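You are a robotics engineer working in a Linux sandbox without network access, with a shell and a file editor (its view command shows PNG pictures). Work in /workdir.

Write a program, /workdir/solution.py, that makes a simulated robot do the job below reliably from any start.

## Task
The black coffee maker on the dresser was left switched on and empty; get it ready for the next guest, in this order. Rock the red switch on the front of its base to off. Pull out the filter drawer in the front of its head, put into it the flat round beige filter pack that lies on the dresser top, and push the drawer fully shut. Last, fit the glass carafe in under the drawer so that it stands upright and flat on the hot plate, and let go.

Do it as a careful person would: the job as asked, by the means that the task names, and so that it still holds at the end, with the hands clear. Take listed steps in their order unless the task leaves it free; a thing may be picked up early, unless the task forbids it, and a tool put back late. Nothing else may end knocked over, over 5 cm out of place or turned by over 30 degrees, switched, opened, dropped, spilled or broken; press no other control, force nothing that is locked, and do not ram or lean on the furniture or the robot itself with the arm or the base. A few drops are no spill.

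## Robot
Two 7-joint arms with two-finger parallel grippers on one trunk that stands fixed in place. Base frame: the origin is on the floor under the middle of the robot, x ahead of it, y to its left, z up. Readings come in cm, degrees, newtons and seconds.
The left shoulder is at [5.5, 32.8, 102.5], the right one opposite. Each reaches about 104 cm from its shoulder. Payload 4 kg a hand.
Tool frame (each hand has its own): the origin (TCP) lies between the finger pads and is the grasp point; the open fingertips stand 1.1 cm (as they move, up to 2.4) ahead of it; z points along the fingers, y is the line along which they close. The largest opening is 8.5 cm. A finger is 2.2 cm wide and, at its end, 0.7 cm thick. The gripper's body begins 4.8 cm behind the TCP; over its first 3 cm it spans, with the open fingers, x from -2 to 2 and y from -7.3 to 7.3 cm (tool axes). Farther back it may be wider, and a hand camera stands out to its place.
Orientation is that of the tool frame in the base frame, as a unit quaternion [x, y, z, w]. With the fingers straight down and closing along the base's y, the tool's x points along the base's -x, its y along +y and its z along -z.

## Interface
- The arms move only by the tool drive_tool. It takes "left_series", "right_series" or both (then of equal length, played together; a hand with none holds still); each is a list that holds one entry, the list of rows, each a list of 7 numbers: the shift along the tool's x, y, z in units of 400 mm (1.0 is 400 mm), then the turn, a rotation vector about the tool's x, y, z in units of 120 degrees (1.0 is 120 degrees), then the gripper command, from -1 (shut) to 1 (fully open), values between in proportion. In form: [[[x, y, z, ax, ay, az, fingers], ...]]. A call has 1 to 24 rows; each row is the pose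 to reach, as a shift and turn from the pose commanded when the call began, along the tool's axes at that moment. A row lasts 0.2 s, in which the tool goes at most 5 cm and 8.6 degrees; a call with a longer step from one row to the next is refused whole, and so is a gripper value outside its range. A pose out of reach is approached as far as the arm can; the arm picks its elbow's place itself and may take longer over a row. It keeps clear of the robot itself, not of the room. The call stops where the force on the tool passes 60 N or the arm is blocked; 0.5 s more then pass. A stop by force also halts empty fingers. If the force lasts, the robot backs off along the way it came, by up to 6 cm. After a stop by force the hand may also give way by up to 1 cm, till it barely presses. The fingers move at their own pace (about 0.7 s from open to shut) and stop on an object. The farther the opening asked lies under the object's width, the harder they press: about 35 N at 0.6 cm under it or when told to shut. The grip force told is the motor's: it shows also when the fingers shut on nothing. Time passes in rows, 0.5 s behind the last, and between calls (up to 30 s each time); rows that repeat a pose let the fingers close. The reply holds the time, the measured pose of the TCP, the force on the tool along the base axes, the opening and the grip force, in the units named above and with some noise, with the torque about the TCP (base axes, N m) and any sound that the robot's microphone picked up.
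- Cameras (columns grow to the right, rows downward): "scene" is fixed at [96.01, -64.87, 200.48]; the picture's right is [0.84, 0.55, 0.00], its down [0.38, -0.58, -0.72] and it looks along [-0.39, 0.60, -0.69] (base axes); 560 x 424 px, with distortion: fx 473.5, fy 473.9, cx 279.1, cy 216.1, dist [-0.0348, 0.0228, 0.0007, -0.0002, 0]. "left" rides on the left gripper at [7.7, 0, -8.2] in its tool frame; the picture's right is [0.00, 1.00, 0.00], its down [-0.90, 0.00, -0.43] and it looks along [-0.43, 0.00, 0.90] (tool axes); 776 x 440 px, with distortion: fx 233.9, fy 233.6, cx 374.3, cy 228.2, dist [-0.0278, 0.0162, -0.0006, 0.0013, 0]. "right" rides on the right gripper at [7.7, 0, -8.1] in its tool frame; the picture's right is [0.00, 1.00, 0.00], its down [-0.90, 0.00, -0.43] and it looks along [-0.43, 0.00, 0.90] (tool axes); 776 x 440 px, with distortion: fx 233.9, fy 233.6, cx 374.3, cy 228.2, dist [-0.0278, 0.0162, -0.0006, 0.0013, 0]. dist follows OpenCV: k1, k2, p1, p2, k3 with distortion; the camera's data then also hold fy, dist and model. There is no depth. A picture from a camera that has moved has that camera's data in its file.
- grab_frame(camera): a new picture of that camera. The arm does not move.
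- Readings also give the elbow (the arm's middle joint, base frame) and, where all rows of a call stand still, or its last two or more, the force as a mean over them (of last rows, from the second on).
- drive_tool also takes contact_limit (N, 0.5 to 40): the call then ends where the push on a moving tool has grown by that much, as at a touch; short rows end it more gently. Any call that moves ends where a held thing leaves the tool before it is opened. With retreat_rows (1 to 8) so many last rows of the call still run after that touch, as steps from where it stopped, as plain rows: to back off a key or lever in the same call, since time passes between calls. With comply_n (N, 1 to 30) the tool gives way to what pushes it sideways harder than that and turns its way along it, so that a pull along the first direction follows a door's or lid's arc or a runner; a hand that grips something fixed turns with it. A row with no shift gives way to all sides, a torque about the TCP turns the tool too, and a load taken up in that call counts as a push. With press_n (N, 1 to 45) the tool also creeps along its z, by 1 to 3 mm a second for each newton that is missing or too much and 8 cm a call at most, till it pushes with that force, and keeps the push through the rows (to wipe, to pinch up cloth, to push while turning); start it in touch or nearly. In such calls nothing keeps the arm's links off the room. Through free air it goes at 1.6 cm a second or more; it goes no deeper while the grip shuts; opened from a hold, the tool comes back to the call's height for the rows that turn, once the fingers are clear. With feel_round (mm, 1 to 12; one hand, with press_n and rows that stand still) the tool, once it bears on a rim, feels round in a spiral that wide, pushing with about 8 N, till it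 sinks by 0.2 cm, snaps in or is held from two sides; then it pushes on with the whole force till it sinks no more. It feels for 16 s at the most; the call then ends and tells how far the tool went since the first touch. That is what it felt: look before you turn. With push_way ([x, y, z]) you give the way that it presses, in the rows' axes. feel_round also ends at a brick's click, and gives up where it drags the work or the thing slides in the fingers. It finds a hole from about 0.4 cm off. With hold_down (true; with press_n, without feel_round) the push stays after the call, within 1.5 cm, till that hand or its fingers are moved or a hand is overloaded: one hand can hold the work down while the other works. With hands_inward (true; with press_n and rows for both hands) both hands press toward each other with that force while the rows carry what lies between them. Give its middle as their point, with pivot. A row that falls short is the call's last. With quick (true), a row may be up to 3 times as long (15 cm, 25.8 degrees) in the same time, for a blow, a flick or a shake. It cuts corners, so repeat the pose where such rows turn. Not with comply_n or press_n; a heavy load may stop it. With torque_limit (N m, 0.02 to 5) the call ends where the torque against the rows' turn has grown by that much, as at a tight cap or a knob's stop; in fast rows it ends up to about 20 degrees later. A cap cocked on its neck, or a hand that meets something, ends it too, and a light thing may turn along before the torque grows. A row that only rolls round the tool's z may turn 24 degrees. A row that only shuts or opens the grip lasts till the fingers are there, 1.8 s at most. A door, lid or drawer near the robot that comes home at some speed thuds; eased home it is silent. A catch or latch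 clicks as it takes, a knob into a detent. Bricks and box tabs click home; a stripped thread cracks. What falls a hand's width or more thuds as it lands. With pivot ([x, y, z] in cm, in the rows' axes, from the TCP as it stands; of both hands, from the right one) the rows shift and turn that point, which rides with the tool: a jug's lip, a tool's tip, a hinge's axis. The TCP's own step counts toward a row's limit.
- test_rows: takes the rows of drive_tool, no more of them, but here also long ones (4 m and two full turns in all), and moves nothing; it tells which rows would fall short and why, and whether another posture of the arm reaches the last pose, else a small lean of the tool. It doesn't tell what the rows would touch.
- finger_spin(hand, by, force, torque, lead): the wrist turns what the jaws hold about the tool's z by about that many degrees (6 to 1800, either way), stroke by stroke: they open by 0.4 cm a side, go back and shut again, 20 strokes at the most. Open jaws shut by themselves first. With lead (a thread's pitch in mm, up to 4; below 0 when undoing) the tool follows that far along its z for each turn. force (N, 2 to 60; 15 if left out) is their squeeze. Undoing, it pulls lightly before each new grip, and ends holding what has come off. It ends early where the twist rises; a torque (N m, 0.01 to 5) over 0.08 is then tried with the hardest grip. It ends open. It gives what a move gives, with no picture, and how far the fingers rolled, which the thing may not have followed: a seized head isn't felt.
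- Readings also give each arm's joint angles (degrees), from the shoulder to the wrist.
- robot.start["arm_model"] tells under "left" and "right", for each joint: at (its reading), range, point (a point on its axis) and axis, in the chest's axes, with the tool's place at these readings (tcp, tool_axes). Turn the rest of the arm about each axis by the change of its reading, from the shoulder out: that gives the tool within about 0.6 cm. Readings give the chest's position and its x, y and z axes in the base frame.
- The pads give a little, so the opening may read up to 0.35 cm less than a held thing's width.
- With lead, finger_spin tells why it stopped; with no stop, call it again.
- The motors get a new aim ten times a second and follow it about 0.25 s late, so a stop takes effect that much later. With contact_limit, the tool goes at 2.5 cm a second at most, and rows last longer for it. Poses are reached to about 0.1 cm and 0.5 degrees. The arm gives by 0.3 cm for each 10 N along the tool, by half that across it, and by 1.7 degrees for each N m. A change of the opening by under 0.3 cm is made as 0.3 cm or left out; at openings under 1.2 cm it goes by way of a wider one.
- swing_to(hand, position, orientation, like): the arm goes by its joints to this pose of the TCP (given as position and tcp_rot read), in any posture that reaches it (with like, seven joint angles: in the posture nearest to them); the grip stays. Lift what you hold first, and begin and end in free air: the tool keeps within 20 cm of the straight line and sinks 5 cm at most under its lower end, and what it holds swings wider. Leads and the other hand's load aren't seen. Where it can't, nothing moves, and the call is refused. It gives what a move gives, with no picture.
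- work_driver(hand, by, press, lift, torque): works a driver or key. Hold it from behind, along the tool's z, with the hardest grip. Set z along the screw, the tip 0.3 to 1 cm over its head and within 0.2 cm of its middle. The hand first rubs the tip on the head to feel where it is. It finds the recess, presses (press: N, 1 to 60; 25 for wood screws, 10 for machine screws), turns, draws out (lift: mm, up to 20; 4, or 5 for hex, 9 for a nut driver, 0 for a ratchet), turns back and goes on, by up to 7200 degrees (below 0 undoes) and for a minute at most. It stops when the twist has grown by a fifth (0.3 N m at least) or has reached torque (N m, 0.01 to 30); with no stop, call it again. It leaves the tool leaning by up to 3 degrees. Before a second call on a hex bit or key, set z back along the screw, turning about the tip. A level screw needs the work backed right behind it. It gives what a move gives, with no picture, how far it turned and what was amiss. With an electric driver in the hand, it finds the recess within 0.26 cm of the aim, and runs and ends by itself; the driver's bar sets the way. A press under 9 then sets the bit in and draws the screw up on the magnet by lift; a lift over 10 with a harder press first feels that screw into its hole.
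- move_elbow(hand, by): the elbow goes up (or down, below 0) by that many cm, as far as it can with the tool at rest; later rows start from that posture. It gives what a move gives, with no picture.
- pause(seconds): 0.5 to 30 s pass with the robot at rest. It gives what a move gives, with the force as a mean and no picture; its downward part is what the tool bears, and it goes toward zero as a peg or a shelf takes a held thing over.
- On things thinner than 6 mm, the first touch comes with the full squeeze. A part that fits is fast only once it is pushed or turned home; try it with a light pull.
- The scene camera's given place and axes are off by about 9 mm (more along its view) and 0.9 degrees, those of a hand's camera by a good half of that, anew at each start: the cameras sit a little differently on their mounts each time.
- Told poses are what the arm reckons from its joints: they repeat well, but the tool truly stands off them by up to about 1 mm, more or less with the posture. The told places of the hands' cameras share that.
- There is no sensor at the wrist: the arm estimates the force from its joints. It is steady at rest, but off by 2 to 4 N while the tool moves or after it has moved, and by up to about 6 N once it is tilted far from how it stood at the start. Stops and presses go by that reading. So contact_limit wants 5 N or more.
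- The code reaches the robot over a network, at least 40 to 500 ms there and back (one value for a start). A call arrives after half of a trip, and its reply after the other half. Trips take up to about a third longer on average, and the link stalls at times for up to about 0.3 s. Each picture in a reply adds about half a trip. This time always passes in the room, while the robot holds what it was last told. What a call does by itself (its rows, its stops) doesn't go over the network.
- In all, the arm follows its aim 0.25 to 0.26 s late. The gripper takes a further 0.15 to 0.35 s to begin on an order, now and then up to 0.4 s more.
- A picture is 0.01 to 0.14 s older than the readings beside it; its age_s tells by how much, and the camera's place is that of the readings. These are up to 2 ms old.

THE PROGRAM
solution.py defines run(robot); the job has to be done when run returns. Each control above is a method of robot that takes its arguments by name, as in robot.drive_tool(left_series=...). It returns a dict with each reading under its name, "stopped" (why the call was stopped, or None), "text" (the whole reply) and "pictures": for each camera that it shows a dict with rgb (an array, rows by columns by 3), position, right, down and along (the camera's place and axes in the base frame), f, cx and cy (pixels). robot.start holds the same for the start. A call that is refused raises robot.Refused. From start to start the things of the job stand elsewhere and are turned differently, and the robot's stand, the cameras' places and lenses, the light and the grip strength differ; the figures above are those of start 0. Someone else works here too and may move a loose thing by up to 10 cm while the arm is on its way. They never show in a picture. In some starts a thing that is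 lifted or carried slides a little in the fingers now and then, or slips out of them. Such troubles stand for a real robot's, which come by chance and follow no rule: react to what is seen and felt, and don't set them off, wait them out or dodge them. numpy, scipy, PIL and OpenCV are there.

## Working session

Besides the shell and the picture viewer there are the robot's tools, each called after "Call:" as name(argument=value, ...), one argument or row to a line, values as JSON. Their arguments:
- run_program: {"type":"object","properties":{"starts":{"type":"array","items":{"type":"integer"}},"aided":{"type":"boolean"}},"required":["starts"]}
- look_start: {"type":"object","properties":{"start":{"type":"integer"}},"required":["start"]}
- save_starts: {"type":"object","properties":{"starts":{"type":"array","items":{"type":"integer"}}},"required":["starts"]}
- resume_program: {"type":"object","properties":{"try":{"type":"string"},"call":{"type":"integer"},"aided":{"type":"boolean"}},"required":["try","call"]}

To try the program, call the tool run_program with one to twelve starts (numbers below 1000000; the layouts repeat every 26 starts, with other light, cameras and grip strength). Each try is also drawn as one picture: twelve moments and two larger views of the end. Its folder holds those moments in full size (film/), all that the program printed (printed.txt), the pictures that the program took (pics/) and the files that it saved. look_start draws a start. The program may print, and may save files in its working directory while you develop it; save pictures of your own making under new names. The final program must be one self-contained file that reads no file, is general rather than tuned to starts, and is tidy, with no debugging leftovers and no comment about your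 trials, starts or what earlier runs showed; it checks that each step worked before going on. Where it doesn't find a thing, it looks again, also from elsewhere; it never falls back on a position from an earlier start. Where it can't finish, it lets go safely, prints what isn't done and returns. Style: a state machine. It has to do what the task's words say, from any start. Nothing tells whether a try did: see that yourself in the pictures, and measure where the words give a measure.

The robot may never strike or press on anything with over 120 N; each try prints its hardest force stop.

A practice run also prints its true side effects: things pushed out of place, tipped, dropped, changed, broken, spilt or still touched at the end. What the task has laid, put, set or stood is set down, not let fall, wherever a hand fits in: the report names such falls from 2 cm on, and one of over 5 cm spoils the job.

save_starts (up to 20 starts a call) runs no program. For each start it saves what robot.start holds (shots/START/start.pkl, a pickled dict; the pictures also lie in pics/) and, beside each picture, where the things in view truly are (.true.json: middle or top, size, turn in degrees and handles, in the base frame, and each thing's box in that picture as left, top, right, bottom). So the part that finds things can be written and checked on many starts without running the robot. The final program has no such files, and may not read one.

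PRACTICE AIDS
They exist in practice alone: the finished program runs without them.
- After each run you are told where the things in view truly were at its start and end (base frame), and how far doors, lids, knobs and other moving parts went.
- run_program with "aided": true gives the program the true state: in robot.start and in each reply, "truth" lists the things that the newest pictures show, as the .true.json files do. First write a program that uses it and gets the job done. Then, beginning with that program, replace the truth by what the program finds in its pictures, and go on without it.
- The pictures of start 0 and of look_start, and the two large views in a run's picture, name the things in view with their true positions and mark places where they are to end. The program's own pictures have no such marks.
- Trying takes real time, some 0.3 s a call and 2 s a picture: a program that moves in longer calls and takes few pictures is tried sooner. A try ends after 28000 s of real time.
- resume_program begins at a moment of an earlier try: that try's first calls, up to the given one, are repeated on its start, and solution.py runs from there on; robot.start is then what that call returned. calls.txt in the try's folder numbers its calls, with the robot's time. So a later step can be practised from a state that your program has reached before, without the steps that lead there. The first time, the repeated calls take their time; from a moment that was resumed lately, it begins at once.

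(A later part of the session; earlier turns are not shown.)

View /workdir/pics/v.png

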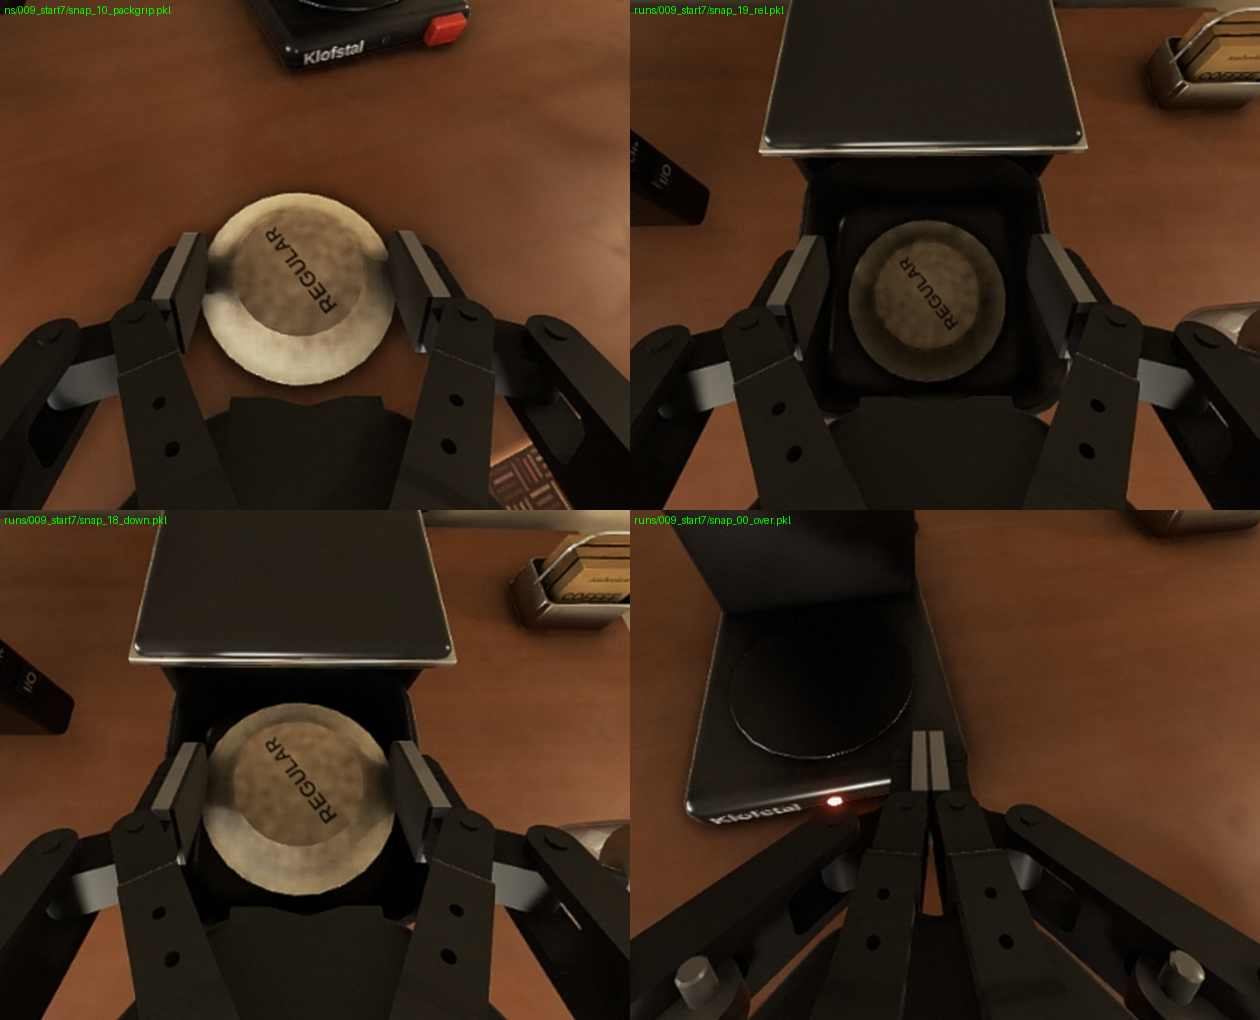

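```bash
cd /workdir && ls dev runs && cat dev/p0_head.py dev/p1_core.py
```

```text
dev:
base.py
cam.py
e1.py
e2.py
e3.py
e4.py
f005.npy
kin.py
log.py
p0_head.py
p1_core.py
p2_shapes.py
sheet.py
t1.py
t2.py
t3.py
t4.py
t5.py
tr.py
zoom.py

runs:
002_start1
004_start0
005_start0
006_start0
007_start0
008_start7
009_start7
"""Gets the coffee maker ready: switch off, filter pack into the drawer, carafe onto the hot plate.

Lengths are in cm, angles in degrees. A tool pose is [x, y, z, heading, pitch, roll] in the base
frame: heading and pitch (down is positive) give the way the fingers point, and at roll 0 the
fingers close horizontally with the camera on top.
"""
import heapq
import math

import cv2
import numpy as np
from scipy.ndimage import gaussian_filter, map_coordinates, maximum_filter
from scipy.optimize import least_squares
from scipy.spatial.transform import Rotation

HANDS = ("left", "right")
UP = np.array([0.0, 0.0, 1.0])


class Setback(Exception):
    """A step did not work out, and has to be begun again from a fresh look."""


# ---------------------------------------------------------------- geometry

def wrap(angle):
    return (angle + 180.0) % 360.0 - 180.0


def bearing(vector):
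    return math.degrees(math.atan2(vector[1], vector[0]))


def level(heading):
    """The horizontal unit vector of a heading."""
    return np.array([math.cos(math.radians(heading)), math.sin(math.radians(heading)), 0.0])


def axes(poses):
    """The tool's axes, as the columns of a matrix, for one pose or several."""
    angles = np.asarray(poses, float)[..., 3:] + [0.0, 90.0, 180.0]
    return Rotation.from_euler("ZYZ", angles, degrees=True).as_matrix()


def pose_of(position, rotation):
    heading, tilt, spin = rotation.as_euler("ZYZ", degrees=True)
    return np.r_[position, heading, tilt - 90.0, wrap(spin - 180.0)]


def aim(point, angles, tool_point=(0.0, 0.0, 0.0)):
    """The pose with these angles that brings a point of the tool to a point of the room."""
    pose = np.r_[point, angles].astype(float)
    pose[:3] -= axes(pose) @ np.asarray(tool_point, float)
    return pose


def shifted(pose, shift):
    return pose + np.r_[shift, 0.0, 0.0, 0.0]


def backed(pose, distance):
    """The pose drawn back along its fingers."""
    return shifted(pose, -distance * axes(pose)[:, 2])


def between(first, last, step, turn):
    """Poses on the straight way from first (left out) to last."""
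    change = last - first
    count = max(1, math.ceil(max(np.linalg.norm(change[:3]) / step, np.abs(change[3:]).sum() / turn) - 1e-6))
    return first + np.outer(np.arange(1, count + 1) / count, change)


class Place:
    """Where an upright thing stands: the middle of its foot and the heading of its x axis."""

    def __init__(self, origin, yaw=0.0):
        self.origin, self.yaw = np.array(origin, float), float(wrap(yaw))
        self.axes = np.column_stack([level(yaw), level(yaw + 90.0), UP])

    def at(self, points):
        return np.asarray(points, float) @ self.axes.T + self.origin

    def local(self, points):
        return (np.asarray(points, float) - self.origin) @ self.axes


class Solid:
    """An upright box at a place, grown sideways by a radius."""

    def __init__(self, place, low, high, radius=0.0):
        self.place, self.radius = place, radius
        self.middle, self.half = np.add(high, low) / 2.0, np.subtract(high, low) / 2.0

    def distance(self, points):
        out = np.abs(self.place.local(points) - self.middle) - self.half
        side = np.hypot(np.maximum(out[..., 0], 0.0), np.maximum(out[..., 1], 0.0)) - self.radius
        side += np.minimum(np.maximum(out[..., 0], out[..., 1]), 0.0)
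        rise = out[..., 2]
        return np.hypot(np.maximum(side, 0.0), np.maximum(rise, 0.0)) + np.minimum(np.maximum(side, rise), 0.0)


class Balls:
    """An obstacle made of balls, each a row [x, y, z, radius]."""

    def __init__(self, balls):
        self.balls = np.asarray(balls, float)

    def distance(self, points):
        centres = self.balls[:, :3]
        squares = np.sum(points ** 2, -1)[..., None] - 2.0 * points @ centres.T + np.sum(centres ** 2, -1)
        return (np.sqrt(np.maximum(squares, 0.0)) - self.balls[:, 3]).min(-1)


# ---------------------------------------------------------------- the arms

FULL_GAP = 8.5
FINGER_HALF_WIDTH = 1.1
TRAVEL_MARGIN = 2.0


def finger_tip(gap):
    """How far the fingertips stand ahead of the TCP; they move on an arc."""
    return 1.1 + 5.7 * (math.sqrt(1.0 - (0.643 - (FULL_GAP - gap) / 11.4) ** 2) - 0.766)


def hand_balls(gap, fingers=True):
    """Balls in the tool frame that cover the hand, its cameras and the last link."""
    tip, half = finger_tip(gap), gap / 2.0
    balls = [(0, 0, -6.3, 2.4), (0, 0, -10.5, 3.9), (0, 0, -14, 4.0), (0, 0, -18, 4.2), (0, 0, -22, 4.2),
             (0, 0, -26.5, 4.8), (-3.8, 0, -9.6, 2.1), (-3.8, 0, -11.2, 2.1), (8.2, 0, -9.2, 2.8),
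             (5.2, 0, -10.6, 1.6)]
    for side in (-1, 1):
        balls += [(0, side * (half + 1.5), tip - 5.2, 1.6), (0, side * (half + 7.4) / 2, (tip - 13.5) / 2, 1.7),
                  (0, side * 5.7, -8.3, 1.7), (0, side * 2, -8.3, 2.7), (6.2, side * 2, -16.5, 3.3)]
        if fingers:
            balls += [(x, side * (half + 0.5), tip - back, 0.7) for x in (-0.45, 0.45) for back in (0.7, 2.0, 3.3)]
    return np.array(balls, float)


class Arm:
    """One arm: its readings, what it reaches, how clear it stays, and its moves."""

    def __init__(self, robot, name):
        self.robot, self.name = robot, name
        self.side = 1.0 if name == "left" else -1.0
        model = robot.start["arm_model"][name]
        joints = np.array(model["point"])
        self.shoulder = np.array(robot.start["chest position"]) + joints[1] @ np.array(robot.start["chest axes"])
        self.upper = np.linalg.norm(joints[3] - joints[1])
        self.fore = np.linalg.norm(joints[5] - joints[3])
        self.hand = np.linalg.norm(np.array(model["tcp"]) - joints[5])
        self.opening = FULL_GAP
        self.load = np.zeros((0, 4))
        self.read(robot.start)
        self.told = self.position, self.rotation

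    def read(self, reply):
        self.position = np.array(reply[self.name + "_position"], float)
        self.rotation = Rotation.from_quat(reply[self.name + "_tcp_rot"])
        self.force = np.array(reply[self.name + "_wrist_force"], float)
        self.gap = float(reply[self.name + "_finger_gap"])
        self.elbow = np.array(reply[self.name + "_elbow"], float)
        self.joints = np.array(reply[self.name + "_joint angles"], float)
        self.text = reply["text"]

    @property
    def pose(self):
        """The pose that the arm is told to hold."""
        return pose_of(*self.told)

    def tool_point(self, point):
        return self.position + self.rotation.apply(point)

    def heard(self, sound):
        return any(line.startswith("heard") and sound in line for line in self.text.splitlines())

    def body(self):
        """The arm as it stands, as an obstacle for the other one."""
        wrist = self.tool_point([0.0, 0.0, -self.hand])
        links = [a + (b - a) * share for a, b in ((self.shoulder, self.elbow), (self.elbow, wrist))
                 for share in (0.2, 0.4, 0.6, 0.8, 1.0)]
        hand = [(0, 0, -22), (3, 0, -15), (5, 0, -8), (0, 3, -6), (0, -3, -6), (0, 2, -1), (0, -2, -1)]
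        return Balls([(*centre, 6.5) for centre in links + list(self.tool_point(hand))])

    def posture(self, poses):
        """The wrist and the raised elbow at these poses, and by how much each pose is within reach."""
        fingers = axes(poses)[:, :, 2]
        wrist = poses[:, :3] - self.hand * fingers
        span = np.linalg.norm(wrist - self.shoulder, axis=1)
        way = (wrist - self.shoulder) / span[:, None]
        along = np.minimum((self.upper ** 2 - self.fore ** 2 + span ** 2) / (2.0 * span), self.upper)
        aside = np.cross(way, UP)
        aside /= np.linalg.norm(aside, axis=1)[:, None]
        out = np.sqrt(self.upper ** 2 - along ** 2)[:, None]
        elbows = [self.shoulder + along[:, None] * way + out * (math.cos(a) * np.cross(aside, way) + math.sin(a) * aside)
                  for a in (0.0, -0.6, 0.6)]
        straight = np.max([np.sum((wrist - elbow) * fingers, 1) for elbow in elbows], axis=0) / self.fore
        bend = np.degrees(np.arccos(np.clip(straight, -1.0, 1.0)))
        spare = np.min([self.upper + self.fore - 0.5 - span, span - 36.0, (110.0 - bend) / 4.0], axis=0)
        return wrist, elbows[0], spare

    def clearance(self, poses, solids, gap=None, fingers=True, load=None):
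        """The least distance to the solids at each pose; below zero also where it is out of reach."""
        poses = np.atleast_2d(poses)
        balls = np.vstack([hand_balls(self.gap if gap is None else gap, fingers), self.load if load is None else load])
        wrist, elbow, spare = self.posture(poses)
        links = [wrist + (elbow - wrist) * share for share in (0.0, 0.25, 0.5, 0.75, 1.0)]
        links += [elbow + (self.shoulder - elbow) * share for share in (0.2, 0.4, 0.6)]
        centres = np.concatenate([poses[:, None, :3] + np.einsum("nij,kj->nki", axes(poses), balls[:, :3]),
                                  np.stack(links, 1)], axis=1)
        radii = np.r_[balls[:, 3], np.full(len(links), 5.8)]
        least = np.min([(solid.distance(centres) - radii).min(1) for solid in solids], axis=0)
        return np.where(spare < 0.0, np.minimum(spare, least) - 5.0, least)

    def way_clearance(self, poses, solids, **shape):
        """The least clearance on the straight ways through these poses."""
        steps = [poses[0]] + [between(a, b, 1.5, 5.0) for a, b in zip(poses, poses[1:])]
        return self.clearance(np.vstack(steps), solids, **shape).min()

    def route(self, goal, solids, gap=None):
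        """Waypoints to the goal that keep clear of the solids: the shortest way over a small roadmap."""
        start, rng = self.pose, np.random.default_rng(0)
        share = rng.uniform(0.0, 1.0, (400, 1))
        spread = rng.normal(0.0, 1.0, (400, 6)) * [9, 9, 7, 15, 8, 0] * rng.uniform(0.3, 1.6, (400, 1))
        spots = start + share * (goal - start) + spread
        if len(self.load):
            spots[:, 4:] = (start + share * (goal - start))[:, 4:]
        exits = [shifted(end, up * UP - back * level(end[3])) for end in (start, goal)
                 for back, up in ((0, 4), (0, 10), (5, 0), (12, 0), (5, 4), (10, 8), (16, 12))]
        spots = np.vstack([exits, spots])
        spots = spots[self.clearance(spots, solids, gap) > TRAVEL_MARGIN + 0.5][:90]
        nodes = np.vstack([start, goal, spots])
        room = np.minimum(self.clearance(nodes, solids, gap) - 0.15, TRAVEL_MARGIN)
        scaled = nodes * [1, 1, 1, 0.25, 0.25, 0.15]
        length = np.linalg.norm(scaled[:, None] - scaled[None], axis=2) + 3.0
        queue, came_from = [(0.0, 0.0, 0, 0)], {}
        while queue and 1 not in came_from:
            _, cost, node, parent = heapq.heappop(queue)
            if node in came_from:
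                continue
            steps = between(nodes[parent], nodes[node], 1.2, 4.0)
            needed = np.full(len(steps), TRAVEL_MARGIN)
            for end in (parent, node):
                needed = np.minimum(needed, room[end] + 0.2 * np.linalg.norm(steps[:, :3] - nodes[end, :3], axis=1))
            if node and np.any(self.clearance(steps, solids, gap) < needed):
                continue
            came_from[node] = parent
            for other in set(range(len(nodes))) - set(came_from):
                total = cost + length[node, other]
                heapq.heappush(queue, (total + (other != 1) * length[other, 1], total, other, node))
        if 1 not in came_from:
            raise Setback("the %s hand has no free way" % self.name)
        way = [1]
        while came_from[way[-1]]:
            way.append(came_from[way[-1]])
        return [nodes[node] for node in reversed(way)]

    def drive(self, steps, **options):
        """One call of drive_tool through (position, rotation) pairs; returns why it ended early, or None."""
        origin, back, grip = self.told[0], self.told[1].inv(), 2.0 * self.opening / FULL_GAP - 1.0
        rows = [[*back.apply(position - origin) / 40.0, *(back * rotation).as_rotvec(degrees=True) / 120.0, grip]
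                for position, rotation in steps]
        reply = self.robot.drive_tool(**{self.name + "_series": [np.array(rows).tolist()]}, **options)
        self.read(reply)
        stopped = reply["stopped"] or ("out of reach" if "out of reach" in reply["text"] else None)
        if not stopped and np.linalg.norm(self.position - steps[-1][0]) > 1.0:
            stopped = "held back"
        self.told = (self.position, self.rotation) if stopped else steps[-1]
        return stopped

    def move(self, *goals, step=3.5, turn=8.0, **options):
        """Goes straight from goal to goal; returns why it was stopped, or None."""
        corners = [self.pose, *goals]
        poses = np.vstack([between(a, b, step, turn) for a, b in zip(corners, corners[1:])])
        for first in range(0, len(poses), 24):
            part = poses[first:first + 24]
            stopped = self.drive(list(zip(part[:, :3], Rotation.from_matrix(axes(part)))), **options)
            if stopped:
                return stopped
        return None

    def go(self, *goals, **options):
        """A move that has to get there."""
        stopped = self.move(*goals, **options)
        if stopped:
            raise Setback("the %s hand did not get there: %s" % (self.name, stopped))

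    def grip(self, opening):
        """Drives the fingers to an opening and waits for them."""
        self.opening = float(np.clip(opening, 0.0, FULL_GAP))
        self.drive([self.told] * 3)

    def swing(self, pose):
        """Goes by the joints to a pose in free air, into the posture with the elbow up and the wrist unwound."""
        like = [-self.side * bearing(pose[:3] - self.shoulder), -20.0, 0.0, 90.0, 0.0, 55.0, 0.0]
        rotation = Rotation.from_matrix(axes(pose))
        self.read(self.robot.swing_to(hand=self.name, position=pose[:3].tolist(), like=like,
                                      orientation=rotation.as_quat().tolist()))
        self.told = self.position, self.rotation
```

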